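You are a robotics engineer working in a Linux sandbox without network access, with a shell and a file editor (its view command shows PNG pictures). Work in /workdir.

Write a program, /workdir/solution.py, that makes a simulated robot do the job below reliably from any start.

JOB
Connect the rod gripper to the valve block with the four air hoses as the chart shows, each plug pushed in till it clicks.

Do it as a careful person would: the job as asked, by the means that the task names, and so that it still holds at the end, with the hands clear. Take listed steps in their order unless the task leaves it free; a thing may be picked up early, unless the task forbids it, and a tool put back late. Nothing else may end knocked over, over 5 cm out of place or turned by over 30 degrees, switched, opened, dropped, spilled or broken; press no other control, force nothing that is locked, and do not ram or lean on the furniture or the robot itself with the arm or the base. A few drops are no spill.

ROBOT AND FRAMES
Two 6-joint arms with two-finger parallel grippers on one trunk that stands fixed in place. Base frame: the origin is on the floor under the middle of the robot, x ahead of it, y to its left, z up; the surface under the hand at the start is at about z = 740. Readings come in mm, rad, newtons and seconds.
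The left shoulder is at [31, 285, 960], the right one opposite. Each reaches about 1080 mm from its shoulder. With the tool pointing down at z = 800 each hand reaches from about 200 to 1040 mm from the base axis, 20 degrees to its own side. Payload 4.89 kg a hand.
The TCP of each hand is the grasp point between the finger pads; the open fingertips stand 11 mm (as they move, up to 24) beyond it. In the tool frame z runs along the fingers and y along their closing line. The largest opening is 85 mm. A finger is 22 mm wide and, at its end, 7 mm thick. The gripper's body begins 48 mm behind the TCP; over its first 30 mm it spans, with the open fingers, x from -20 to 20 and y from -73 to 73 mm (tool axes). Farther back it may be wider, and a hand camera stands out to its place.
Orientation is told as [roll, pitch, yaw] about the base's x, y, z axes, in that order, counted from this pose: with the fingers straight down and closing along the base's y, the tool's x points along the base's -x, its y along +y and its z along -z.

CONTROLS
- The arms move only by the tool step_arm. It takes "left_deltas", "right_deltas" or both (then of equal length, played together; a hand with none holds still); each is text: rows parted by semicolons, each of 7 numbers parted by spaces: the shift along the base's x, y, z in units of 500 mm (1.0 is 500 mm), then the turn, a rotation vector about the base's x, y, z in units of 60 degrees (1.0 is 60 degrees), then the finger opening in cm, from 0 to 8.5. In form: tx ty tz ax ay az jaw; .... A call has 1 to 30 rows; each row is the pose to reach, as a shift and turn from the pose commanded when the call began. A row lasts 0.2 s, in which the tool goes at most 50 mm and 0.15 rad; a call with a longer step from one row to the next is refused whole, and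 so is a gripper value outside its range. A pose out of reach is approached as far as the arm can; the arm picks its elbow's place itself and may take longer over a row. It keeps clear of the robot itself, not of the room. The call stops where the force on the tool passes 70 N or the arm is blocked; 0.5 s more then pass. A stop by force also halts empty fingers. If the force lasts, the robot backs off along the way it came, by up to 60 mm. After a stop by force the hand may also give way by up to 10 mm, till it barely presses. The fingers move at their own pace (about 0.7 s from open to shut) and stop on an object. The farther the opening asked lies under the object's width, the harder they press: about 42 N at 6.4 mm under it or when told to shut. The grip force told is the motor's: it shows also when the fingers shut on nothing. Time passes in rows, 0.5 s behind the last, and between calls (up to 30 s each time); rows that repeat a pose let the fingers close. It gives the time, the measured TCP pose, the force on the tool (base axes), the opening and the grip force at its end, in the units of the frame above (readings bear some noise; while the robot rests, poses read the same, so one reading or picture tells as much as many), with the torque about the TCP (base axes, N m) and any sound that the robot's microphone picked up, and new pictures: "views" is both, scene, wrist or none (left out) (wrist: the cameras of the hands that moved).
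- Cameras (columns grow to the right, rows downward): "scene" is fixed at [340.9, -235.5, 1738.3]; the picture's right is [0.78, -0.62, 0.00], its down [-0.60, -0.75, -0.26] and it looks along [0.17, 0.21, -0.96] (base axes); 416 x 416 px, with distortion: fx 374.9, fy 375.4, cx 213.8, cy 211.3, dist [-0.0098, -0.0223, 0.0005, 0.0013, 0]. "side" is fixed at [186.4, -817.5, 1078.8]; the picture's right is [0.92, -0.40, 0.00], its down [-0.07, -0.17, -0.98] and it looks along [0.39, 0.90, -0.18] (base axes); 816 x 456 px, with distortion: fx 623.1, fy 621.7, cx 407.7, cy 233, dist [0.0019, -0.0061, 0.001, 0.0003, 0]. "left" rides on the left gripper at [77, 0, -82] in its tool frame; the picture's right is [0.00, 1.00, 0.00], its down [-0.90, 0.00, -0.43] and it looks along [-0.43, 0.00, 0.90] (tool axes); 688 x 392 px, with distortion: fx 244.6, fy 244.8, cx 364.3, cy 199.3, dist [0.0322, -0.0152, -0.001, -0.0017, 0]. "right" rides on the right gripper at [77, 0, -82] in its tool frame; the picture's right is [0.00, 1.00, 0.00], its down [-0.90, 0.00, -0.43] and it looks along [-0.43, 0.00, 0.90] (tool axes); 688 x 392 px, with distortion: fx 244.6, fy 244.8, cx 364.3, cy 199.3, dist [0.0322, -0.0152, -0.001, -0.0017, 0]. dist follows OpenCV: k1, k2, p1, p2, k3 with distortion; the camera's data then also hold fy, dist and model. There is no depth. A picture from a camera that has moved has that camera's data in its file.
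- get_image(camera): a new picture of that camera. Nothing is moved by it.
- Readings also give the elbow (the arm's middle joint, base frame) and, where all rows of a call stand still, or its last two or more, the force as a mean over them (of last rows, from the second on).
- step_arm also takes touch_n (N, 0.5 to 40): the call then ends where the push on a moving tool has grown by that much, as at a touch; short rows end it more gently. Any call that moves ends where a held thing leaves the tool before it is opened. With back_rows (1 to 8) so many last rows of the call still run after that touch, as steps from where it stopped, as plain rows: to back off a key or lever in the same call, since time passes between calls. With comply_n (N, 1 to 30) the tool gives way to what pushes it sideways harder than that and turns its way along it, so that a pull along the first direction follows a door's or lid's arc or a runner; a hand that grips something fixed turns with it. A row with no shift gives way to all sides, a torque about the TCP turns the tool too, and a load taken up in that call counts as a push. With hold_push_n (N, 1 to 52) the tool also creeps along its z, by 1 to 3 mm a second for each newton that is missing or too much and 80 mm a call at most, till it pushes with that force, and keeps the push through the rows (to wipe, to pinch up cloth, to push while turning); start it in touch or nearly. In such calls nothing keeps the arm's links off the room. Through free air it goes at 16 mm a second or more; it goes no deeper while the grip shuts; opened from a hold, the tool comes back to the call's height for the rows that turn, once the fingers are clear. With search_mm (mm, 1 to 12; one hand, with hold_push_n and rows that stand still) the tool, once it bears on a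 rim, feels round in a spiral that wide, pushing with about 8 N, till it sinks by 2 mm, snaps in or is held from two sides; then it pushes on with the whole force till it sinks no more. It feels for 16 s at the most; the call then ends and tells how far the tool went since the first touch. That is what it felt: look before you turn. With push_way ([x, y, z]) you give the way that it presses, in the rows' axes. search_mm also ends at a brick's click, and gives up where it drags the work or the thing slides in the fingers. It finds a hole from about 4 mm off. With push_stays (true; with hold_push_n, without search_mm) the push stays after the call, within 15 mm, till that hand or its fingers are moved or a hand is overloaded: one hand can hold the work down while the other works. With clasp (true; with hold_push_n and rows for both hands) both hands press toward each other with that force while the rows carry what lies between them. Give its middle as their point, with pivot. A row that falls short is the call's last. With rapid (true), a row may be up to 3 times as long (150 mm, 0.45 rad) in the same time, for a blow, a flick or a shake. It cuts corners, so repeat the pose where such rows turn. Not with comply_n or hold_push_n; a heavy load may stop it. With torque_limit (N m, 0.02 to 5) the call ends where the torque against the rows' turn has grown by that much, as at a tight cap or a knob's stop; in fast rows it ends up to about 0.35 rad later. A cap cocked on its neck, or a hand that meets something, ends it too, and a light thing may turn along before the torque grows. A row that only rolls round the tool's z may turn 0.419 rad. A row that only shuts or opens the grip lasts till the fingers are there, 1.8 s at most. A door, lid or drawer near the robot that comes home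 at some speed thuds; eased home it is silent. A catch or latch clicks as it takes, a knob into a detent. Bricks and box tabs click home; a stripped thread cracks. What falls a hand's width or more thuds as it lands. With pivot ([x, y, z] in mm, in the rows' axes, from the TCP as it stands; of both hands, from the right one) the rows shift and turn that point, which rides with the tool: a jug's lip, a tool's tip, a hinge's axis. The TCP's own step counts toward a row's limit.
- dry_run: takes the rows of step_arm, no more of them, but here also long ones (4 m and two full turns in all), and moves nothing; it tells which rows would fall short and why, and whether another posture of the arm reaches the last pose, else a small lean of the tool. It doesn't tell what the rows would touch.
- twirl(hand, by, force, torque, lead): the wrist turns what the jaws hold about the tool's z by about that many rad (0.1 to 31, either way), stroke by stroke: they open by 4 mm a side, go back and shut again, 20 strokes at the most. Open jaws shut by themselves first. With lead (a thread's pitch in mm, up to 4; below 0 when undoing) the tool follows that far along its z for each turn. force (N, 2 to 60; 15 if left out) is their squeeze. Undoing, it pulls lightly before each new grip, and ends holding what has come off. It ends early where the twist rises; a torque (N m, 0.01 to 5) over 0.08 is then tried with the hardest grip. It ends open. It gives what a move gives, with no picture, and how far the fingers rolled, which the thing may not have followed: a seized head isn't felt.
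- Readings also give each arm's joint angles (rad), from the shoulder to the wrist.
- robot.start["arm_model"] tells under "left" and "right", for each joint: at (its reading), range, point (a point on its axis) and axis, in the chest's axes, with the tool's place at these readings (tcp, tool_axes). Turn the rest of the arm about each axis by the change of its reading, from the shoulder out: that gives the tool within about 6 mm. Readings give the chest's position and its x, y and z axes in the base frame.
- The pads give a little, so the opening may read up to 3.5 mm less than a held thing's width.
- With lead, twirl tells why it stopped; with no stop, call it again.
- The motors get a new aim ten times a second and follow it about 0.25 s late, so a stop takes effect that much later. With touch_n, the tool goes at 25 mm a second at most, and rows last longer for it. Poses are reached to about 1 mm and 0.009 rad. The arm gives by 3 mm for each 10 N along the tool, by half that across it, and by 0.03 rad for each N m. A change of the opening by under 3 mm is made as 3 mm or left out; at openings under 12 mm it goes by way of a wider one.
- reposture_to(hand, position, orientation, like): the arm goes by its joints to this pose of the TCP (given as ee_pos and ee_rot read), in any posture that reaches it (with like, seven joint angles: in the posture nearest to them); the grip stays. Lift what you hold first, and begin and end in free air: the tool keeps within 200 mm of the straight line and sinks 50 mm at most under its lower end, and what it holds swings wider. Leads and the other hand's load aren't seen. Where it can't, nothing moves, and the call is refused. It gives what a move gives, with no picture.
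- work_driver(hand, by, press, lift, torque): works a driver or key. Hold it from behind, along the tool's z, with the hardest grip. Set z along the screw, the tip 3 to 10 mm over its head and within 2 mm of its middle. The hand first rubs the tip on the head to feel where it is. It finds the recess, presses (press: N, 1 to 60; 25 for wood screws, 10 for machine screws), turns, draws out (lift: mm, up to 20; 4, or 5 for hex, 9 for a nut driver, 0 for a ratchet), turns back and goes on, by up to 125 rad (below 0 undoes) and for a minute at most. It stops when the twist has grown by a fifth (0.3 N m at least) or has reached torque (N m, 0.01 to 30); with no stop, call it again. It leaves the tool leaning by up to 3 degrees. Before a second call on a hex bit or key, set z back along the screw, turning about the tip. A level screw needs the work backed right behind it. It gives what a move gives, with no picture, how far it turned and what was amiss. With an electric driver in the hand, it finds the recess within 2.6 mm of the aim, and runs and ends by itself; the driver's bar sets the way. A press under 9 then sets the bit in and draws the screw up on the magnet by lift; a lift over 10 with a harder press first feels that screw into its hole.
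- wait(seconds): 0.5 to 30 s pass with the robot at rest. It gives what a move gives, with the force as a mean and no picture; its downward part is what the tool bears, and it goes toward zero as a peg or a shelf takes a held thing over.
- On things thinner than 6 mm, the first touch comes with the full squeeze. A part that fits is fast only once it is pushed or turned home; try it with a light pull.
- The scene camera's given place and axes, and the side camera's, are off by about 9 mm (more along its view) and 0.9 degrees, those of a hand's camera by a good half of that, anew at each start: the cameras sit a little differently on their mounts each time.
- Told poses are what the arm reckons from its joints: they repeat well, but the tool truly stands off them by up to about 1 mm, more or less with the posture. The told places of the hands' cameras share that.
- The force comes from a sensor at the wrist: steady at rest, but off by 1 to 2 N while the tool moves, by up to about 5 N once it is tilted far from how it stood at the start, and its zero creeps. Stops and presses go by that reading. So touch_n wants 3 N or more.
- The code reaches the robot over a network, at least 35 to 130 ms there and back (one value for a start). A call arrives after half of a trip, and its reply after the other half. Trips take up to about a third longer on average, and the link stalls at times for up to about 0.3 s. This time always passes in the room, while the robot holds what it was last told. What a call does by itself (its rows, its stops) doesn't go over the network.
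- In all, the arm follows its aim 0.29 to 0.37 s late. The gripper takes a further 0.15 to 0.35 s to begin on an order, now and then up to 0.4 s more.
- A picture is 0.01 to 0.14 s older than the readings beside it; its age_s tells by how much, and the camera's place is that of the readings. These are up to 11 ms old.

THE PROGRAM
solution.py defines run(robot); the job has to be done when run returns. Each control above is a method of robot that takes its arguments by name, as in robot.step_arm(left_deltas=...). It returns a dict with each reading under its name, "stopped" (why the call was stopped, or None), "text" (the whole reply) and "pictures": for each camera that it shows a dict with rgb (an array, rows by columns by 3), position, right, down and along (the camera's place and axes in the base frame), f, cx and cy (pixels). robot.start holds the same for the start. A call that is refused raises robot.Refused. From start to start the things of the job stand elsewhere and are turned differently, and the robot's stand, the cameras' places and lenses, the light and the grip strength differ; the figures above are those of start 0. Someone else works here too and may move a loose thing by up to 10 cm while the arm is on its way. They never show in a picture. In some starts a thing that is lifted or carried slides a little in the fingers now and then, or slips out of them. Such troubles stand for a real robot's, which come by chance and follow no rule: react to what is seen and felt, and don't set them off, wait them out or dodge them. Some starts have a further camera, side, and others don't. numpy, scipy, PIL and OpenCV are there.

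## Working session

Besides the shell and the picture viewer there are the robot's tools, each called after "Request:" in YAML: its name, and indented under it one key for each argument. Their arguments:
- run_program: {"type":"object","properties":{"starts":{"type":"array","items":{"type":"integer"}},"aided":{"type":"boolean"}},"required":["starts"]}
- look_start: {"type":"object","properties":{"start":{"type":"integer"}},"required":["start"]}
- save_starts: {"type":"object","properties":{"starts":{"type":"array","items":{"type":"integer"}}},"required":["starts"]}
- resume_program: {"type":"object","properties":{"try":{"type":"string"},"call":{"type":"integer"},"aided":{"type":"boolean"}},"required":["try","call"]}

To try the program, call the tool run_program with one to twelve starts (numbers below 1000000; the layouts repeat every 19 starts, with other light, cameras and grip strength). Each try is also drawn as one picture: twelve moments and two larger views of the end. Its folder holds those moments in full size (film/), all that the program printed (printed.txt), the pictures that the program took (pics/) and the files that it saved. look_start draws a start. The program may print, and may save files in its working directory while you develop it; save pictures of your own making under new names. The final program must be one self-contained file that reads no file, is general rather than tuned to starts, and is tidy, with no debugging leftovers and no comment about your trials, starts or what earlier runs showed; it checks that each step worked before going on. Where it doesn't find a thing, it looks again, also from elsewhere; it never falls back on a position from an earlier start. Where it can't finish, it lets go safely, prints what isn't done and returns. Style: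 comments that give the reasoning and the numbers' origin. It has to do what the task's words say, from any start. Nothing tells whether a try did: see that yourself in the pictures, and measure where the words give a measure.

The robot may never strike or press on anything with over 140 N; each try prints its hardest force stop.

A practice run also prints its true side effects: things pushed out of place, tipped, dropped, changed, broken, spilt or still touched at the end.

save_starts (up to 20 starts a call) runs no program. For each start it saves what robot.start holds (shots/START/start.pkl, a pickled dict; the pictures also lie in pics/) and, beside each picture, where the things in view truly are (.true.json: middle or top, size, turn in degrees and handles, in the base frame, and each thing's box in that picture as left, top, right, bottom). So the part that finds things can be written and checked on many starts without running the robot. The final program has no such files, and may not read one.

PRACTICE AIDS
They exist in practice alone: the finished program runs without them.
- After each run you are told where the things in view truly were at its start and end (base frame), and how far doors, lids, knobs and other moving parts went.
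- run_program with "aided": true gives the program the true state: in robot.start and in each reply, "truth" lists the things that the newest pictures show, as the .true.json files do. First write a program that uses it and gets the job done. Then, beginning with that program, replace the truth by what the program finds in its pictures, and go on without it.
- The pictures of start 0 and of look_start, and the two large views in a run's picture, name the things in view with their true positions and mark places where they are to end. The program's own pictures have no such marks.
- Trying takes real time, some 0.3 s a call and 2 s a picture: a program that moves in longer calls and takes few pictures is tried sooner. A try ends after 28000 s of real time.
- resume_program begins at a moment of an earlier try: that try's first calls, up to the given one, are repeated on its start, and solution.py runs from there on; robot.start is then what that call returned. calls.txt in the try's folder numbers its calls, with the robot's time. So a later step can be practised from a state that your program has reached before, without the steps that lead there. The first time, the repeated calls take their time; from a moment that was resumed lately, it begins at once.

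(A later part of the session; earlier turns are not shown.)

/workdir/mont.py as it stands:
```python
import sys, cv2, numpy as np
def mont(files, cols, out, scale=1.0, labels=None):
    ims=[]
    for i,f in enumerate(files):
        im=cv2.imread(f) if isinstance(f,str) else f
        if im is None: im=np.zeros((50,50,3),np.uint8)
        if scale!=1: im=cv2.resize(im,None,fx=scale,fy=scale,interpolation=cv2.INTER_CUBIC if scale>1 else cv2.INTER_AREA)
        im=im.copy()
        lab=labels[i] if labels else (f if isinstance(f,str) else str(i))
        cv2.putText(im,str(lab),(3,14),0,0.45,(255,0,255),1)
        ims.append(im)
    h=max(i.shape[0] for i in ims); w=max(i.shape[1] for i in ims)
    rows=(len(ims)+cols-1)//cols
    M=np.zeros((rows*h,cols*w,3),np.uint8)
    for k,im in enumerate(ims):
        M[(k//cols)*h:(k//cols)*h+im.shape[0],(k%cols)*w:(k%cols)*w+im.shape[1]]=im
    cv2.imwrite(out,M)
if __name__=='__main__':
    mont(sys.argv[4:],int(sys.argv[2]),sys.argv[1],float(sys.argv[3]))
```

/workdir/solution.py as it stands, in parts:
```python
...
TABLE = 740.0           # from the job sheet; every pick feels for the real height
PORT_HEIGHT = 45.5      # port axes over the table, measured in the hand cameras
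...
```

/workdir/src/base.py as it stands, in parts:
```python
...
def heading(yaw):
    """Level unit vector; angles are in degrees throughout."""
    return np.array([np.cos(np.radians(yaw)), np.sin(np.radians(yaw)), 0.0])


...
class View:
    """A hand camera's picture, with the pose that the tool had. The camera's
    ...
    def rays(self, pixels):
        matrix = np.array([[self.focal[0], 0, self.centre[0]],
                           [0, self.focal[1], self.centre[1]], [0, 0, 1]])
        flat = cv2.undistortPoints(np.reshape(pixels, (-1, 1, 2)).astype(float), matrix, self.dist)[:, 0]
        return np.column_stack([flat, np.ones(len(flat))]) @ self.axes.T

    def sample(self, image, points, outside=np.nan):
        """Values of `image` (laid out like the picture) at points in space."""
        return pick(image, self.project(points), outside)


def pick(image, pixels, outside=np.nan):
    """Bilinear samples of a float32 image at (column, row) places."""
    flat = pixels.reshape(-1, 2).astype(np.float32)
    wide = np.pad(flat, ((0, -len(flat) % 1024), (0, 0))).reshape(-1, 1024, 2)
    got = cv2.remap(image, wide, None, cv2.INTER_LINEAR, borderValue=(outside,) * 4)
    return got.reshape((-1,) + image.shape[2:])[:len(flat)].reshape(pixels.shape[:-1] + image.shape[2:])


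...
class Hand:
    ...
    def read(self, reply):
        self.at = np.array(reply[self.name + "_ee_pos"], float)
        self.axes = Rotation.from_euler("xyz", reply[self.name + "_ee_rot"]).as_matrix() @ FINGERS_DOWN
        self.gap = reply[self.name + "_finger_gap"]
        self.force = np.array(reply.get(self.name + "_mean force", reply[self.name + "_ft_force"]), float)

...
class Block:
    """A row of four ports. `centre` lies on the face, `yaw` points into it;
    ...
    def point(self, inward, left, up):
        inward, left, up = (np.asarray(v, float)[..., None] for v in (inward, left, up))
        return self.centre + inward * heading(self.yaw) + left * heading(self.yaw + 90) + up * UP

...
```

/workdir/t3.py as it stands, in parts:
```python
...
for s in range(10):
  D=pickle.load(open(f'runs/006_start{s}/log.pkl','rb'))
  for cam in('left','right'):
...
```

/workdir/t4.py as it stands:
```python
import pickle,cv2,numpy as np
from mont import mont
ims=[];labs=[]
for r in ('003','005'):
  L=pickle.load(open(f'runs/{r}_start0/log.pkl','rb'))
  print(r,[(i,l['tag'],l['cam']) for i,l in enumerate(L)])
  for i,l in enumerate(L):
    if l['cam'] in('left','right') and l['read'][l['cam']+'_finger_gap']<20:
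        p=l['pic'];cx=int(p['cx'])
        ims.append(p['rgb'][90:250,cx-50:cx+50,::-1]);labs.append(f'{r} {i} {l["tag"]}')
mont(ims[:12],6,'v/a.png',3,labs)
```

View /workdir/v/a.png

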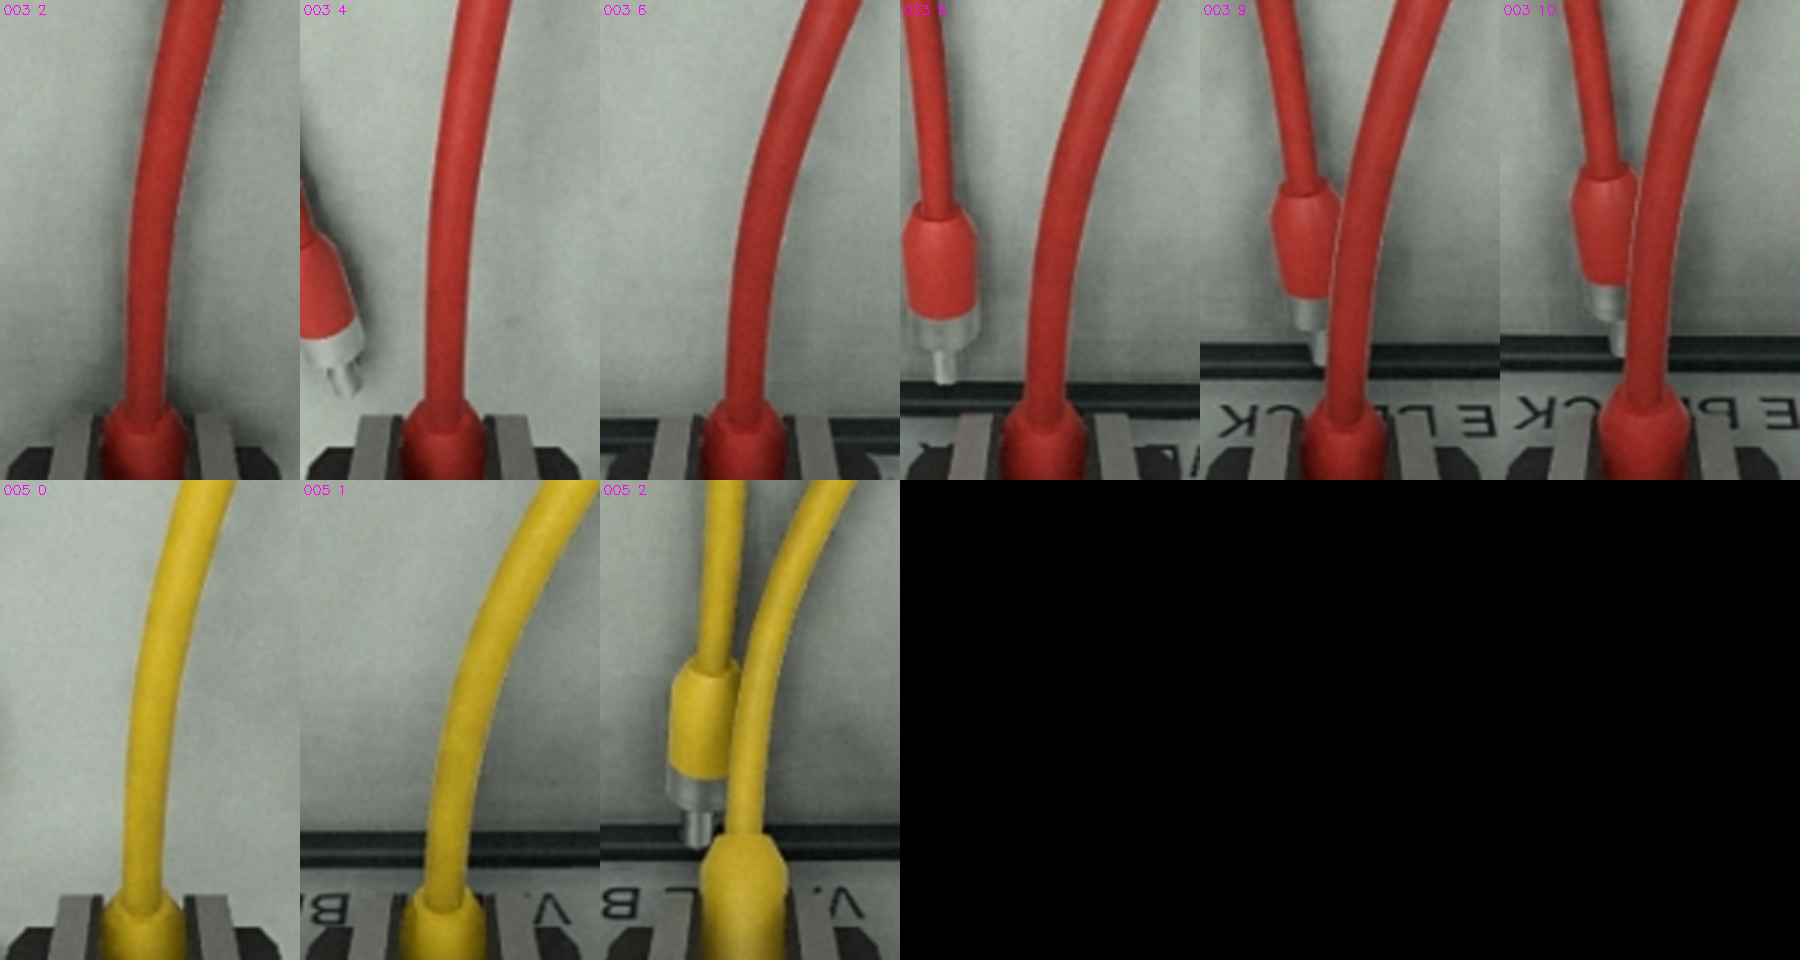

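```bash
cd /workdir && sed -i 's/\[90:250,cx-50:cx+50/[210:310,cx-35:cx+35/; s/mont(ims\[:12\],6,.v\/a.png.,3/mont(ims[:12],5,"v\/a.png",4/' t4.py && python3 t4.py >/dev/null
```

```text
(no output)
```

View /workdir/v/a.png

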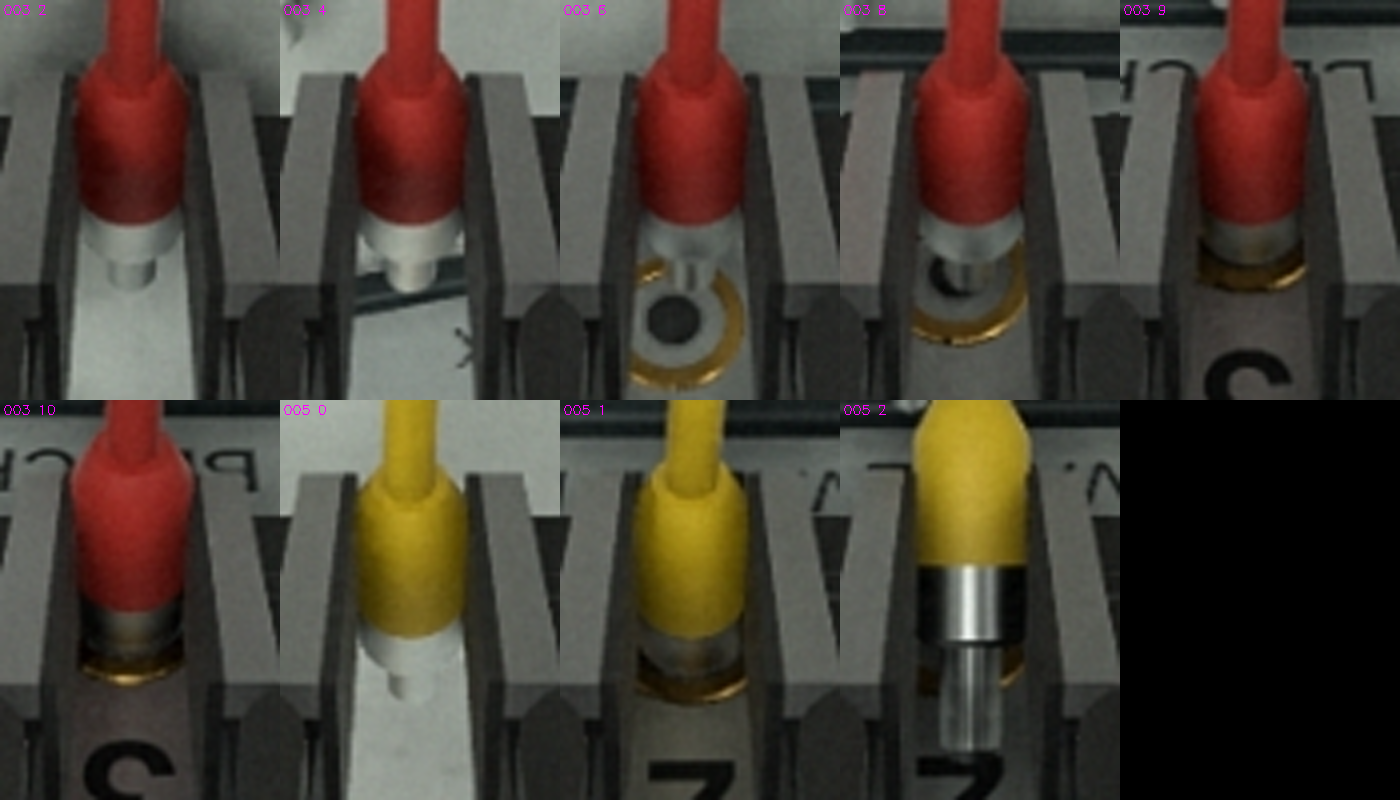

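```bash
cd /workdir && python3 -c "
import json
for t in json.load(open('shots/0/pics/000_scene.true.json')) if isinstance(json.load(open('shots/0/pics/000_scene.true.json')),list) else json.load(open('shots/0/pics/000_scene.true.json'))['things']:
    if 'hose' not in t['name'] or 'chart' in t['name']: print(t)
"; cat > t5.py <<'E'
import pickle,cv2,numpy as np
from mont import mont
D=pickle.load(open('runs/006_start0/log.pkl','rb'))
L=[l for l in D['log'] if l['tag'] in('survey','chart')]
mont([l['pic']['rgb'][::-1,::-1,::-1] for l in L],2,'v/a.png',1.3)
E
python3 t5.py
```

```text
{'name': 'hose chart', 'centre': [896.0, -37.0, 928.0], 'size': [420.0, 195.0, 375.0], 'yaw': -87.0, 'tilt': 0, 'foot_top_z': [740.0, 1115.0], 'box': [244, -6, 432, 201]}
```

View /workdir/v/a.png

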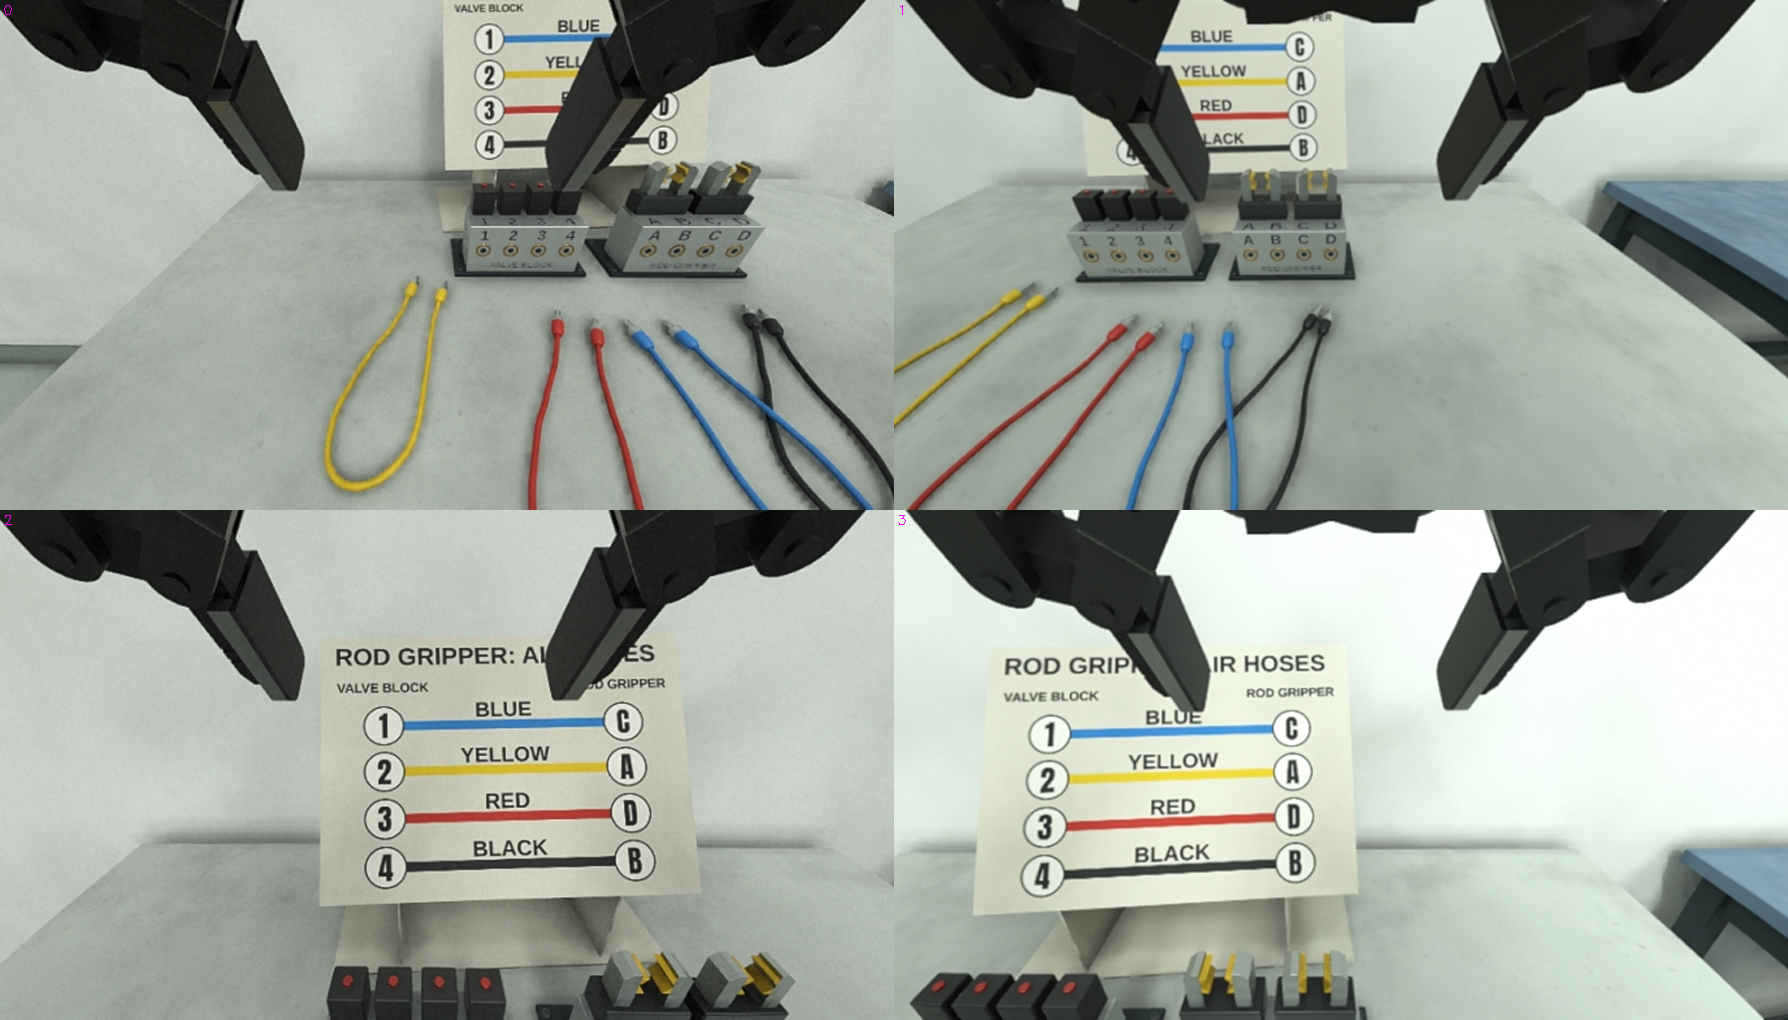

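```bash
cd /workdir && cat > t6.py <<'E'
import pickle
exec(open('src/base.py').read()+open('src/calib.py').read())
np.set_printoptions(precision=1,suppress=True,linewidth=200)
cal=pickle.load(open('cal.pkl','rb'))
D=pickle.load(open('runs/006_start0/log.pkl','rb'))
L=[l for l in D['log'] if l['tag'] in('survey','chart')]
V=[View(l['pic'],(l['at'],l['axes']),cal[0,l['cam']][0]) for l in L]
def tri(*obs):
    A=np.zeros((3,3));b=np.zeros(3)
    for k,x,y in obs:
        v=V[k];x=687-(x-894*(k%2))/1.3;y=391-(y-510*(k//2))/1.3
        r=v.rays([[x,y]])[0];r/=np.linalg.norm(r);M=np.eye(3)-np.outer(r,r);A+=M;b+=M@v.at
    return np.linalg.solve(A,b)
print(cal[0,'left'][1],cal[0,'right'][1])
print('button1',tri((0,484,186),(1,1088,191),(2,348,979),(3,938,985)))
print('jaw top',tri((0,660,163),(1,1246,170),(2,620,953),(3,1198,952)))
print('plate R front right',tri((0,747,279),(1,1355,279)))
print('plate R front left',tri((0,601,278),(1,1229,280)))
print('plate R back left',tri((0,587,241),(1,1232,242)))
print('plate L front left',tri((0,454,276),(1,1077,282)))
print('block R top front right',tri((0,764,226),(1,1350,230)))
print('chart low right',tri((2,701,893),(3,1358,893)))
print('chart low left',tri((2,320,905),(3,975,914)))
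print('chart top right',tri((2,678,635),(3,1349,645)))
print('c1',tri((2,384,725),(3,1049,733)),'c4',tri((2,385,867),(3,1042,875)),'cC',tri((2,623,721),(3,1291,728)),'cB',tri((2,634,860),(3,1295,862)))
E
python3 t6.py
```

```text
[665.3  61.4 785.8] [ 665.1 -162.6  785.1]
button1 [710.1 118.1 863. ]
jaw top [ 717.2 -105.2  890.7]
plate R front right [ 659.3 -257.1  741.7]
plate R front left [674.1 -64.9 729.6]
plate R back left [734.5 -61.3 758.3]
plate L front left [662.8 155.9 739.9]
block R top front right [ 672.8 -246.5  819.6]
chart low right [ 813.6 -252.   855.1]
chart low left [791.3 167.4 853.3]
chart top right [ 963.7 -247.3 1112.6]
c1 [ 888.9  100.6 1025.3] c4 [811.7  97.4 888.1] cC [ 905.9 -175.1 1024. ] cB [ 828.6 -179.6  887.2]
```

```bash
cd /workdir
cat > src/hoses.py <<'E'


# ------------------------------------------------------- hoses and their plugs
# A plug, along its axis from its middle (measured in the hand cameras): taper from
# -21, coloured sleeve from -16 to -1, metal collar to 9, nipple to 21.
PLUG_RADIUS = 7.0
PLUG_HALF = 21.0
LYING = TABLE + PLUG_RADIUS
COLOURS = ("red", "yellow", "blue", "black")


class Plug:
    def __init__(self, centre, yaw, score=0.0):
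        self.centre, self.yaw, self.score = np.array(centre, float), (float(yaw) + 180) % 360 - 180, score


def box(xs, ys, zs):
    return np.array(list(itertools.product(xs, ys, zs)), float)


def colour_masks(rgb, background):
    """Each hose colour's share (0 to 1) in each pixel. The hoses' channel contrasts are
    about 0.45, and 0.18 where half a pixel is table; black has a third of the table's light."""
    r, g, b = np.moveaxis(rgb, -1, 0)
    def share(more, less):
        return np.clip(((more - less) / (more + less + 0.15) - 0.07) / 0.22, 0, 1)
    yellow, blue = share(g, b), share(b, r)
    red = share(r, g) * (1 - yellow)
    black = np.clip((0.84 - rgb.max(-1) / background) / 0.36, 0, 1) * (1 - np.max([red, yellow, blue], 0))
    return dict(red=red, yellow=yellow, blue=blue, black=black)


class Map:
    """A view laid out on the level of lying plugs, a pixel to the mm, and split by hose colour.
    What the `solids` (sets of corner points) cover is marked as hidden."""

    def __init__(self, view, solids, centre, half, level=LYING):
        self.eye, self.level, self.origin = view.at, level, np.round(centre[:2]) - half
        steps = np.arange(2 * half + 1)
        grid = np.stack(np.broadcast_arrays(self.origin[0] + steps[:, None], self.origin[1] + steps, level), -1)
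        rgb = view.sample(view.rgb, grid)
        hidden = np.isnan(rgb[..., 0]).astype(np.uint8)
        for solid in solids:
            below = np.minimum(solid, [np.inf, np.inf, self.eye[2] - 10])
            if solid[:, 2].min() < self.eye[2] - 10:
                cv2.fillConvexPoly(hidden, cv2.convexHull(np.round(self.pixels(below)).astype(np.int32)), 1)
        self.rgb = rgb = cv2.GaussianBlur(np.nan_to_num(rgb), (0, 0), 0.6)
        self.hidden = cv2.dilate(hidden, np.ones((5, 5))).astype(np.float32)
        # Closing over 41 mm wipes out even two plugs side by side and leaves the table's own
        # shading. Wide dark areas stay, so the floor beyond the table isn't taken for a hose.
        light = cv2.GaussianBlur(rgb.mean(2), (0, 0), 1.5) * (1 - self.hidden)
        background = cv2.morphologyEx(light, cv2.MORPH_CLOSE, np.ones((41, 41))) + 1e-3
        self.masks = {name: mask * (1 - self.hidden) for name, mask in colour_masks(rgb, background).items()}
        self.masks["black"] *= background > 0.4
        self.any = np.minimum(sum(self.masks.values()), 1)

    def pixels(self, points):
        way = np.asarray(points) - self.eye
        onto = self.eye[:2] + way[..., :2] * (self.level - self.eye[2]) / way[..., 2:]
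        return (onto - self.origin)[..., ::-1]

    def value(self, image, points, outside=0.0):
        return pick(image, self.pixels(points), outside)

    def unknown(self, colour):
        """Where a hose of that colour could be without being seen."""
        return np.minimum(self.hidden + self.any - self.masks[colour], 1).clip(0)


def plug_probes():
    """Rows of (along, across, radius there, coloured or not, weight) about a plug's outline."""
    parts = [([-15, -11, -7, -2.2], [-5.8, -2, 2, 5.8], 7, 1, 3.0),     # sleeve
             ([-18.5], [-4.4, 4.4], 5.8, 1, 0.5),                       # taper
             ([-23, -26, -29], [-1.5, 1.5], 3, 1, 1.0),                 # hose
             ([0.2, 2.5, 6], [-4.5, -1.5, 1.5, 4.5], 7, 0, 2.5),        # collar
             ([-14, -10, -6, -2], [-8.2, 8.2], 0, 0, 1.0),              # beside the sleeve
             ([-20.5], [-7.2, 7.2], 0, 0, 0.5),                         # beside the taper
             ([-24.5, -28], [-5.3, 5.3], 0, 0, 1.5)]                    # beside the hose
    rows = np.array([(u, v, r, on, weight / len(us) / len(vs))
                     for us, vs, r, on, weight in parts for u in us for v in vs])
    return rows / [1, 1, 1, 1, rows[:, 4].sum()]


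PROBES = plug_probes()


def plug_likeness(chart, colour, unknown, centres, axes):
    """How well plugs at these middles and axes would explain the map: 1 at best."""
    along, across, radius, coloured, weight = PROBES.T
    sideways = np.cross(axes, chart.eye - centres)
    sideways /= np.linalg.norm(sideways, axis=-1, keepdims=True)
    facing = np.cross(sideways, axes)
    bulge = np.sqrt(np.maximum(radius ** 2 - across ** 2, 0))
    points = centres[:, None] + sum(part[:, None] * way[:, None]
                                    for part, way in ((along, axes), (across, sideways), (bulge, facing)))
    seen, doubt = np.moveaxis(chart.value(np.dstack([chart.masks[colour], unknown]), points), -1, 0)
    return 1 - (abs(seen - coloured) * (1 - doubt) + doubt * (0.15 + 0.35 * coloured)) @ weight


def fit_plug(chart, colour, unknown, plug, rounds):
    """The best fit near `plug`; `rounds` lists (reach in mm, reach in degrees) of ever finer searches."""
    for reach, turn in rounds:
        shifts = np.linspace(-reach, reach, 7)
        trials = box(shifts, shifts, np.linspace(-turn, turn, max(7, int(turn / 5) + 1)))
        centres, yaws = plug.centre + trials * [1, 1, 0], np.radians(plug.yaw + trials[:, 2])
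        scores = plug_likeness(chart, colour, unknown, centres, np.column_stack([np.cos(yaws), np.sin(yaws), 0 * yaws]))
        # Averaging the near-best steadies the result against the pixel grain.
        share = np.exp((scores - scores.max()) / 0.004) * (abs(trials[:, 2] - trials[scores.argmax(), 2]) < 25)
        shift = share @ trials / share.sum()
        plug = Plug(plug.centre + shift * [1, 1, 0], plug.yaw + shift[2], scores.max())
    return plug


def find_plugs(chart, colour):
    """The plugs of that colour in the map, the clearest first."""
    unknown = chart.unknown(colour)
    disc = cv2.getStructuringElement(cv2.MORPH_ELLIPSE, (13, 13)).astype(np.float32)
    full = cv2.filter2D(chart.masks[colour], -1, disc / disc.sum())
    found = []
    for _ in range(14):
        i, j = np.unravel_index(full.argmax(), full.shape)
        if full[i, j] < 0.68:       # a hose alone fills 0.55 of the disc
            break
        cv2.circle(full, (int(j), int(i)), 11, 0, -1)
        sleeve = np.array([*(chart.origin + [i, j]), chart.level])
        trials = box([-3, 0, 3], [-3, 0, 3], np.arange(0, 360, 10))
        axes = np.array([heading(yaw) for yaw in trials[:, 2]])
        centres = sleeve + trials * [1, 1, 0] + 9 * axes
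        best = plug_likeness(chart, colour, unknown, centres, axes).argmax()
        found.append(fit_plug(chart, colour, unknown, Plug(centres[best], trials[best, 2]), [(3, 12), (1.2, 4)]))
    return distinct([plug for plug in found if plug.score > 0.5])


def distinct(plugs, apart=11):
    """Without repeats: two real plugs are at least their width (14) apart."""
    kept = []
    for plug in sorted(plugs, key=lambda p: -p.score):
        sleeve = plug.centre - 9 * heading(plug.yaw)
        if all(np.linalg.norm(sleeve - (k.centre - 9 * heading(k.yaw))) > apart for k in kept):
            kept.append(plug)
    return kept


def trace(chart, colour, plug, length=260, stride=6.0):
    """The hose from a plug backward, as rows of (x, y, z, heading toward the plug), as far as it shows.
    Many paths are grown at once; the one that stays on the colour with the least bending wins."""
    worth = cv2.GaussianBlur(chart.masks[colour] + 0.5 * chart.unknown(colour), (0, 0), 1.5)
    bends = np.arange(-24, 25, 4)
    paths = np.array([[[*(plug.centre - PLUG_HALF * heading(plug.yaw))[:2], TABLE + 3, plug.yaw]]])
    scores = np.zeros(1)
    for _ in range(int(length / stride)):
        yaws = (paths[:, -1, 3, None] + bends).ravel()
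        paths = np.repeat(paths, len(bends), 0)
        ends = paths[:, -1, :3] - stride * np.column_stack([np.cos(np.radians(yaws)), np.sin(np.radians(yaws)), 0 * yaws])
        scores = (scores[:, None] - (bends / 30) ** 2).ravel() + chart.value(worth, ends, 0.5)
        order = np.argsort(-scores)
        cells = np.round(np.column_stack([ends[:, :2] / 2, yaws / 8]))[order]
        keep = order[np.sort(np.unique(cells, axis=0, return_index=True)[1])[:60]]
        paths = np.concatenate([paths[keep], np.column_stack([ends, yaws])[keep, None]], 1)
        scores = scores[keep]
    shown = chart.value(chart.masks[colour], paths[0, :, :3]) > 0.4
    lost = np.flatnonzero(np.convolve(shown, np.ones(7))[6:len(shown)] == 0)
    return paths[0, :max(1, np.flatnonzero(shown[:lost[0] if len(lost) else None]).max(initial=0) + 1)]
E
cat > src/shapes.py <<'E'


# ------------------------------------------------------- what stands in the way
def gripper_solids(at, axes, gap):
    """Convex parts of a hand: each finger with its links, and the body with the camera.
    Sizes are from the job sheet; the fingertips advance from 11 to 24 as they shut."""
    tip = 24.3 - 13.3 * (gap / 85) ** 3
    parts = []
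    for side in (-1, 1):
        pad = box([-11.5, 11.5], [gap / 2 - 0.5, gap / 2 + 8], [tip, tip - 38])
        links = np.vstack([box([-11.5, 11.5], [gap / 2, gap / 2 + 14], [tip - 18]),
                           box([-20, 20], [gap / 2 - 8, gap / 2 + 32], [tip - 46]), box([-20, 20], [5, 75], [-62])])
        parts += [pad * [1, side, 1], links * [1, side, 1]]
    parts.append(np.vstack([box([-20, 20], [-75, 75], [-48]), box([-55, 55], [-75, 75], [-85, -220])]))
    parts.append(box([55, 105], [-35, 35], [-65, -130]))
    return [at + part @ axes.T for part in parts]


# Boxes of a block as (inward, half width, height over the table), triangulated
# from the hand cameras: its base plate, its body, and the valves or jaws on top.
BLOCK_BOXES = [((-7, 92), 96, 9), ((-3, 85), 79, 84), ((20, 85), 79, 152)]


def block_solids(block):
    return [block.point(*box(inward, [-half, half], np.array([0, height]) - PORT_HEIGHT).T)
            for inward, half, height in BLOCK_BOXES]
E
cat > t7.py <<'E'
import pickle,time,sys
exec(''.join(open(f'src/{n}.py').read() for n in('base','calib','hoses','shapes')))
np.set_printoptions(precision=1,suppress=True,linewidth=200)
from mont import mont
cal=pickle.load(open('cal.pkl','rb'));ims=[];E=[]
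def draw(m,plugs):
    im=np.clip(m.rgb*170,0,255); im[m.hidden>0]*=[0.6,1,0.6]; im=np.ascontiguousarray(im.astype(np.uint8)[...,::-1])
    for c,p in plugs:
        a,b=m.pixels(np.array([p.centre,p.centre+21*heading(p.yaw)])).round().astype(int)
        cv2.line(im,tuple(map(int,a)),tuple(map(int,b)),(255,0,255),1)
        t=trace(m,c,p)
        for q in m.pixels(t[:,:3]): cv2.circle(im,tuple(map(int,q.round())),1,(255,255,255),-1)
    return im[::-1,::-1]
for s in range(10):
  D=pickle.load(open(f'runs/006_start{s}/log.pkl','rb'))
  blocks=[Block(*cal[s,c][1:]) for c in('left','right')]
  for l in [l for l in D['log'] if l['tag']=='top']:
    v=View(l['pic'],(l['at'],l['axes']),cal[s,l['cam']][0])
    t0=time.time()
    m=Map(v,gripper_solids(l['at'],l['axes'],l['gap'])[:4]+sum([block_solids(b) for b in blocks],[]),v.at,420)
    pl=[];out=[]
    for c in COLOURS:
        T=[t for t in l['truth'] if t['name']==c+' hose plug']
        for p in find_plugs(m,c):
            t=min(T,key=lambda t:np.linalg.norm(p.centre-t['centre'])) if T else None
            d=p.centre-t['centre'] if t else np.ones(3)*99
            if np.linalg.norm(d)<7:
                dy=(p.yaw-t['yaw']-90+90)%180-90
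                E.append((COLOURS.index(c),p.score,d@heading(p.yaw),d@heading(p.yaw+90),dy))
                if p.score<0.8 or abs(p.yaw)>80: out.append(f'{c} {p.score:.2f} ok{p.yaw:.0f}')
            elif p.score>0.66: out.append(f'{c} {p.score:.2f} FALSE {p.centre[:2]}')
            if p.score>0.7: pl.append((c,p))
    if out: print(s,l['cam'],int(l['at'][0]),out)
    if (s,l['cam']) in[(0,'right'),(3,'left'),(4,'left'),(7,'right'),(9,'right'),(2,'right')] and l['at'][0]>blocks[0].centre[0]-200: ims.append(draw(m,pl)[150:620,100:740])
print(time.time()-t0)
E=np.array(E)
for k in range(4): e=E[E[:,0]==k];print(COLOURS[k],len(e),np.round(e[:,1].mean(),2),e[:,2:].mean(0),e[:,2:].std(0))
mont(ims,3,'v/a.png')
E
python3 t7.py
```

```text
0 left 509 ['red 0.76 FALSE [531.2  17.2]', 'yellow 0.76 FALSE [395.4 242.5]', 'yellow 0.75 FALSE [604.1 215.8]', 'yellow 0.75 FALSE [597.5 190.2]', 'blue 0.81 FALSE [ 465.1 -122.7]', 'blue 0.80 FALSE [ 367.3 -131.7]', 'blue 0.80 FALSE [ 441.4 -110.1]', 'blue 0.77 FALSE [498.9 -92.5]', 'blue 0.76 FALSE [ 330.8 -121.2]', 'blue 0.76 FALSE [524.  -39.5]', 'blue 0.74 FALSE [ 410.  -136.3]', 'black 0.83 FALSE [ 358.3 -127.5]', 'black 0.81 FALSE [ 456.  -113.7]', 'black 0.79 ok-29', 'black 0.74 ok-41', 'black 0.73 FALSE [ 440.7 -181.3]', 'black 0.73 FALSE [ 412.3 -175.8]', 'black 0.73 FALSE [ 564.2 -163.7]', 'black 0.70 FALSE [ 532.7 -202.6]', 'black 0.68 FALSE [ 553.4 -205.2]']
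0 right 510 ['red 0.75 FALSE [335.8 100. ]', 'red 0.74 FALSE [358.6 120.7]', 'red 0.74 FALSE [401.7 120.8]', 'red 0.74 FALSE [385.  124.6]', 'red 0.74 FALSE [523.3  -0.9]', 'red 0.74 FALSE [370.7 124.6]', 'red 0.74 FALSE [423.4 113. ]', 'red 0.74 FALSE [521.7  41.9]', 'red 0.74 FALSE [388.  125.3]', 'yellow 0.76 FALSE [486.1 204.3]', 'yellow 0.71 FALSE [459.1 200. ]', 'yellow 0.70 FALSE [597.7 183.6]', 'yellow 0.70 FALSE [571.2 188.9]', 'yellow 0.70 FALSE [505.8 197.3]', 'yellow 0.70 FALSE [543.9 192.6]', 'yellow 0.69 FALSE [523.1 195.5]', 'blue 0.80 FALSE [ 455.6 -124.2]', 'blue 0.80 FALSE [ 433.7 -113.9]', 'blue 0.77 FALSE [323.9 -81.9]', 'blue 0.76 FALSE [ 318.6 -110.2]', 'blue 0.75 FALSE [525.1 -58.7]', 'black 0.82 FALSE [ 462.5 -112.4]', 'black 0.81 FALSE [ 866.2 -335.5]', 'black 0.78 FALSE [ 366.2 -148.1]', 'black 0.77 FALSE [ 880.7 -264. ]', 'black 0.77 FALSE [ 869.2 -308.7]', 'black 0.74 FALSE [ 875.9 -281.1]']
0 left 390 ['red 0.75 FALSE [544.5  57.1]', 'yellow 0.80 FALSE [226.  162.1]', 'yellow 0.79 FALSE [228.2 205.2]', 'yellow 0.79 FALSE [227.3 487.1]', 'yellow 0.78 FALSE [228.2 191. ]', 'yellow 0.78 FALSE [227.8 389.1]', 'yellow 0.78 FALSE [ 228.9 -217.5]', 'yellow 0.78 FALSE [ 228.7 -128.5]', 'yellow 0.78 FALSE [ 228.9 -140.5]', 'yellow 0.77 FALSE [227.8 457.9]', 'yellow 0.77 FALSE [227.9 445.5]', 'yellow 0.77 FALSE [ 229.4 -251. ]', 'blue 0.81 FALSE [ 458.7 -104.9]', 'blue 0.79 FALSE [ 479.8 -118.5]', 'blue 0.78 FALSE [ 365.9 -131.8]', 'blue 0.77 FALSE [522.  -97.5]', 'blue 0.77 FALSE [501.9 -92. ]', 'blue 0.76 FALSE [ 420.9 -116.4]', 'blue 0.74 FALSE [ 442.7 -129.9]', 'black 0.83 FALSE [ 546.2 -193.5]', 'black 0.82 FALSE [ 359.8 -131.1]', 'black 0.81 FALSE [ 451.6 -113.4]', 'black 0.74 FALSE [ 367.2 -144.8]', 'black 0.74 FALSE [ 490.8 -172.7]', 'black 0.73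 FALSE [ 442.  -181.4]', 'black 0.73 FALSE [ 394.9 -166.6]', 'black 0.73 FALSE [ 416.9 -174.3]']
0 right 389 ['red 0.76 FALSE [536.1  47.6]', 'red 0.74 FALSE [360.5 120.9]', 'red 0.74 FALSE [478.8  85.9]', 'red 0.74 FALSE [457.8  98.3]', 'red 0.74 FALSE [409.7 119.2]', 'red 0.74 FALSE [385.6 125.1]', 'red 0.74 FALSE [504.6  71.7]', 'red 0.74 FALSE [409.8 118.7]', 'red 0.74 FALSE [429.9 110.8]', 'red 0.73 FALSE [517.   42.9]', 'yellow 0.83 FALSE [ 224.3 -632. ]', 'yellow 0.78 FALSE [ 225.8 -543.6]', 'yellow 0.78 FALSE [ 225.6 -485.7]', 'yellow 0.78 FALSE [ 225.7 -506.5]', 'yellow 0.78 FALSE [ 225.8 -519.8]', 'yellow 0.78 FALSE [ 225.9 -560.1]', 'yellow 0.78 FALSE [ 225.7 -574.3]', 'yellow 0.77 FALSE [ 225.8 -451.9]', 'yellow 0.77 FALSE [ 225.7 -586.7]', 'yellow 0.77 FALSE [ 226.  -613.4]', 'blue 0.81 FALSE [ 450.6 -109.1]', 'blue 0.79 FALSE [ 474.9 -117.5]', 'black 0.81 FALSE [ 745.1 -335.6]', 'black 0.77 FALSE [ 759.5 -264.5]', 'black 0.77 FALSE [ 748.2 -309. ]', 'black 0.74 FALSE [ 754.9 -280.5]', 'black 0.70 FALSE [ 580.1 -209.4]']
1 left 512 ['red 0.80 FALSE [492.  -77.5]', 'red 0.78 FALSE [488.8 -59.7]', 'red 0.76 FALSE [561.6 -42.4]', 'red 0.75 FALSE [512.3 -52.6]', 'blue 0.78 FALSE [380.5 -58.8]', 'blue 0.77 FALSE [ 365.9 -117.1]', 'blue 0.76 FALSE [ 554.9 -124.1]', 'blue 0.76 FALSE [ 564.  -124.9]', 'blue 0.75 FALSE [570.1 -84.7]', 'blue 0.75 FALSE [ 474.  -142.3]', 'blue 0.74 FALSE [ 519.  -122.6]', 'blue 0.74 FALSE [ 386.  -136.6]', 'blue 0.74 FALSE [ 386.9 -136.3]', 'blue 0.70 FALSE [ 561.4 -140.5]', 'black 0.77 FALSE [ 311.8 -237. ]', 'black 0.75 FALSE [ 496.5 -226.3]', 'black 0.75 FALSE [ 485.8 -265.6]', 'black 0.73 FALSE [ 454.6 -201.1]', 'black 0.73 FALSE [ 419.2 -204.8]', 'black 0.71 FALSE [ 368.  -255.5]', 'black 0.71 FALSE [ 409.  -255.2]']
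1 right 512 ['red 0.75 FALSE [560.8 -20.9]', 'red 0.75 FALSE [562.7 -59.8]', 'yellow 0.75 FALSE [485.3 134.6]', 'yellow 0.75 FALSE [473.5 143.7]', 'yellow 0.74 FALSE [462.8  98.1]', 'yellow 0.74 FALSE [444.4 127.3]', 'yellow 0.74 FALSE [375.9 156. ]', 'yellow 0.74 FALSE [464.8 118.3]', 'yellow 0.73 FALSE [466.4 174.6]', 'yellow 0.73 FALSE [476.5 165.2]', 'blue 0.78 FALSE [356.1 -88.5]', 'blue 0.75 FALSE [ 567.6 -104.8]', 'black 0.75 FALSE [550.   98.6]', 'black 0.73 FALSE [ 449.3 -251.4]', 'black 0.73 FALSE [529.8  74.7]', 'black 0.71 FALSE [ 476.5 -255.3]']
1 left 392 ['red 0.80 FALSE [507.9 -72.2]', 'red 0.78 FALSE [523.4 -51.2]', 'red 0.77 FALSE [489.3 -59.5]', 'red 0.76 FALSE [452.4 -70.3]', 'red 0.75 FALSE [476.6 -78.1]', 'red 0.74 FALSE [429.4 -92.4]', 'yellow 0.81 FALSE [ 225.9 -291.1]', 'yellow 0.79 FALSE [228.3 469. ]', 'yellow 0.79 FALSE [228.3 333.9]', 'yellow 0.79 FALSE [228.4 346.1]', 'yellow 0.79 FALSE [228.5 358.7]', 'yellow 0.79 FALSE [228.7 402.5]', 'yellow 0.79 FALSE [228.4 414.1]', 'yellow 0.78 FALSE [228.3 375.9]', 'yellow 0.78 FALSE [228.5 450.7]', 'yellow 0.78 FALSE [228.7 433. ]', 'blue 0.79 FALSE [ 362.9 -110. ]', 'blue 0.78 FALSE [361.5 -84.4]', 'blue 0.78 FALSE [380.3 -59.1]', 'blue 0.75 FALSE [ 534.8 -122.8]', 'blue 0.75 FALSE [ 463.3 -142.2]', 'blue 0.74 FALSE [ 397.6 -141. ]', 'blue 0.74 FALSE [ 474.8 -141.8]', 'blue 0.74 FALSE [ 401.6 -140.4]', 'blue 0.74 FALSE [ 390.3 -137. ]', 'blue 0.74 FALSE [ 497.1 -139.8]', 'blue 0.74 FALSE [ 428.  -142.9]', 'blue 0.68 FALSE [ 427.5 -141.2]', 'black 0.74 FALSE [ 295.3 -238.2]', 'black 0.74 FALSE [ 482.8 -264.6]', 'black 0.73 FALSE [ 475.4 -218.7]', 'black 0.72 FALSE [ 469.6 -259.2]', 'black 0.72 FALSE [ 464.7 -215.5]', 'black 0.71 FALSE [ 417.8 -254.5]']
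1 right 392 ['yellow 0.83 FALSE [ 227.9 -625. ]', 'yellow 0.78 FALSE [ 229.6 -478.7]', 'yellow 0.78 FALSE [ 229.3 -536.4]', 'yellow 0.78 FALSE [ 229.7 -499.1]', 'yellow 0.77 FALSE [ 229.4 -552.7]', 'yellow 0.77 FALSE [ 229.9 -611.7]', 'yellow 0.77 FALSE [ 229.5 -576.2]', 'yellow 0.77 FALSE [ 229.3 -523.2]', 'blue 0.77 FALSE [355.1 -92.2]', 'blue 0.77 FALSE [356.9 -99.4]', 'blue 0.75 FALSE [ 564.7 -130.1]', 'black 0.81 FALSE [ 264.8 -174.8]', 'black 0.79 FALSE [ 280.3 -202.4]', 'black 0.75 FALSE [ 238.3 -194.7]', 'black 0.75 FALSE [ 299.4 -245.6]', 'black 0.75 FALSE [527.6  72.7]', 'black 0.74 FALSE [549.4 109.9]', 'black 0.73 FALSE [ 479.4 -255.3]']
2 left 408 ['blue 0.80 FALSE [ 327.9 -190.6]', 'blue 0.80 FALSE [ 213.8 -164.1]', 'blue 0.79 FALSE [ 277.6 -181.7]', 'blue 0.78 FALSE [ 397.  -180.1]', 'blue 0.71 FALSE [ 358.9 -161.6]', 'blue 0.70 FALSE [ 373.7 -159.9]', 'black 0.79 FALSE [ 400.6 -235.9]', 'black 0.78 FALSE [ 207.  -241.6]', 'black 0.77 FALSE [ 230.7 -178.7]', 'black 0.77 FALSE [ 335.6 -180.5]', 'black 0.76 FALSE [ 287.6 -187.4]', 'black 0.73 FALSE [ 363.8 -194.5]', 'black 0.72 FALSE [ 257.1 -161.4]', 'black 0.71 FALSE [ 370.7 -232.2]']
2 right 407 ['red 0.76 FALSE [411.6  14.9]', 'red 0.76 FALSE [209.1   3.9]', 'red 0.75 FALSE [236.7  27.1]', 'yellow 0.77 FALSE [417.9 199.5]', 'yellow 0.75 FALSE [429.1 163.1]', 'yellow 0.75 FALSE [420.4 171.7]', 'yellow 0.75 FALSE [379.3 162.8]', 'yellow 0.74 FALSE [396.  153.9]', 'yellow 0.70 FALSE [435.1 129.2]', 'yellow 0.70 FALSE [457.5 164.4]', 'blue 0.81 FALSE [ 219.5 -175.9]', 'blue 0.79 FALSE [ 326.1 -185.8]', 'blue 0.77 FALSE [ 213.6 -168.3]', 'blue 0.77 FALSE [ 289.5 -179.4]', 'blue 0.76 FALSE [ 223.2 -138.8]', 'blue 0.76 FALSE [ 415.8 -134.4]', 'blue 0.76 FALSE [ 437.8 -169.4]', 'black 0.82 FALSE [ 232.7 -182.6]',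 'black 0.82 FALSE [ 315.4 -182.9]', 'black 0.80 FALSE [ 281.5 -189.3]', 'black 0.79 FALSE [ 772.5 -324.7]', 'black 0.78 FALSE [ 776.5 -282. ]', 'black 0.74 FALSE [500.  126.5]', 'black 0.72 FALSE [469.2  85. ]']
2 left 287 ['blue 0.82 FALSE [ 220.8 -177.5]', 'blue 0.80 FALSE [ 448.8 -154.5]', 'blue 0.79 FALSE [ 344.5 -184.8]', 'blue 0.79 FALSE [ 414.1 -133.3]', 'blue 0.79 FALSE [ 273.1 -182.4]', 'blue 0.78 FALSE [ 310.8 -172.6]', 'blue 0.77 FALSE [ 385.1 -181. ]', 'blue 0.74 FALSE [ 324.1 -186.6]', 'blue 0.72 FALSE [ 349.  -162.8]', 'black 0.77 FALSE [ 229.5 -178.6]', 'black 0.76 FALSE [ 288.6 -186.7]', 'black 0.75 FALSE [ 185.3 -250.3]', 'black 0.74 FALSE [ 365.4 -196. ]', 'black 0.73 FALSE [ 255.4 -162.3]', 'black 0.71 FALSE [ 376.8 -232.1]', 'black 0.68 FALSE [172.7  50.8]']
2 right 288 ['red 0.80 FALSE [425.7  26.5]', 'yellow 0.85 FALSE [ 136.  -638.3]', 'yellow 0.77 FALSE [471.7 147.5]', 'yellow 0.77 FALSE [412.7 195.9]', 'yellow 0.76 FALSE [301.7 197. ]', 'yellow 0.73 FALSE [432.9 188.7]', 'yellow 0.72 FALSE [439.4 121.8]', 'yellow 0.70 FALSE [430.8 127.9]', 'yellow 0.69 FALSE [452.  165.2]', 'blue 0.81 FALSE [ 216.2 -173. ]', 'blue 0.77 FALSE [ 320.7 -186.1]', 'blue 0.76 FALSE [ 287.8 -181.9]', 'blue 0.75 FALSE [ 437.4 -170.3]', 'black 0.82 FALSE [ 313.  -182.8]', 'black 0.81 FALSE [ 234.7 -182.9]', 'black 0.81 FALSE [ 653.  -325.9]', 'black 0.80 FALSE [ 192.1 -178.8]', 'black 0.79 FALSE [ 657.5 -281.7]', 'black 0.77 FALSE [ 263.1 -189. ]', 'black 0.77 FALSE [ 378.2 -225.2]', 'black 0.76 FALSE [ 201.4 -262.1]']
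3 left 467 ['red 0.82 FALSE [382.6 152. ]', 'red 0.79 FALSE [389.7 170.5]', 'red 0.75 FALSE [432.5 124.5]', 'blue 0.76 FALSE [417.9  41.4]', 'blue 0.76 FALSE [260.  -26.6]', 'blue 0.75 FALSE [424.9  69.8]', 'blue 0.75 FALSE [287.7 -35.7]', 'blue 0.75 FALSE [401.1  69.4]', 'blue 0.75 FALSE [274.7 -36.3]', 'blue 0.75 FALSE [368.3  69.4]', 'blue 0.74 FALSE [449.1  36.5]', 'blue 0.74 FALSE [316.4 -26.7]', 'blue 0.73 FALSE [363.   -3.7]', 'black 0.75 FALSE [ 306.7 -146.6]', 'black 0.74 FALSE [464.1 -56.6]', 'black 0.74 FALSE [489.1  62. ]', 'black 0.73 FALSE [290.2 -58.1]', 'black 0.72 FALSE [418.4 -85.7]', 'black 0.71 FALSE [398.3 -49.5]', 'black 0.69 FALSE [400. -93.]', 'black 0.69 FALSE [372.6 -55.3]']
3 right 467 ['red 0.83 FALSE [394.5 163.9]', 'red 0.81 FALSE [387.4 167.4]', 'red 0.77 FALSE [260.9 217. ]', 'red 0.77 FALSE [447.7 161.8]', 'red 0.75 FALSE [292.7 230.8]', 'red 0.74 FALSE [444.1 164.2]', 'yellow 0.81 FALSE [338.5 329.8]', 'yellow 0.74 FALSE [356.9 327. ]', 'yellow 0.71 FALSE [446.4 302.4]', 'yellow 0.70 FALSE [402.8 308.1]', 'yellow 0.70 FALSE [384.4 313.3]', 'yellow 0.70 FALSE [418.3 305.4]', 'yellow 0.69 FALSE [431.1 262.8]', 'black 0.77 FALSE [496.2 287. ]', 'black 0.75 FALSE [477.6  56.1]', 'black 0.73 FALSE [495. 243.]', 'black 0.72 FALSE [406.2 -56.7]', 'black 0.72 FALSE [423.  -94.7]']
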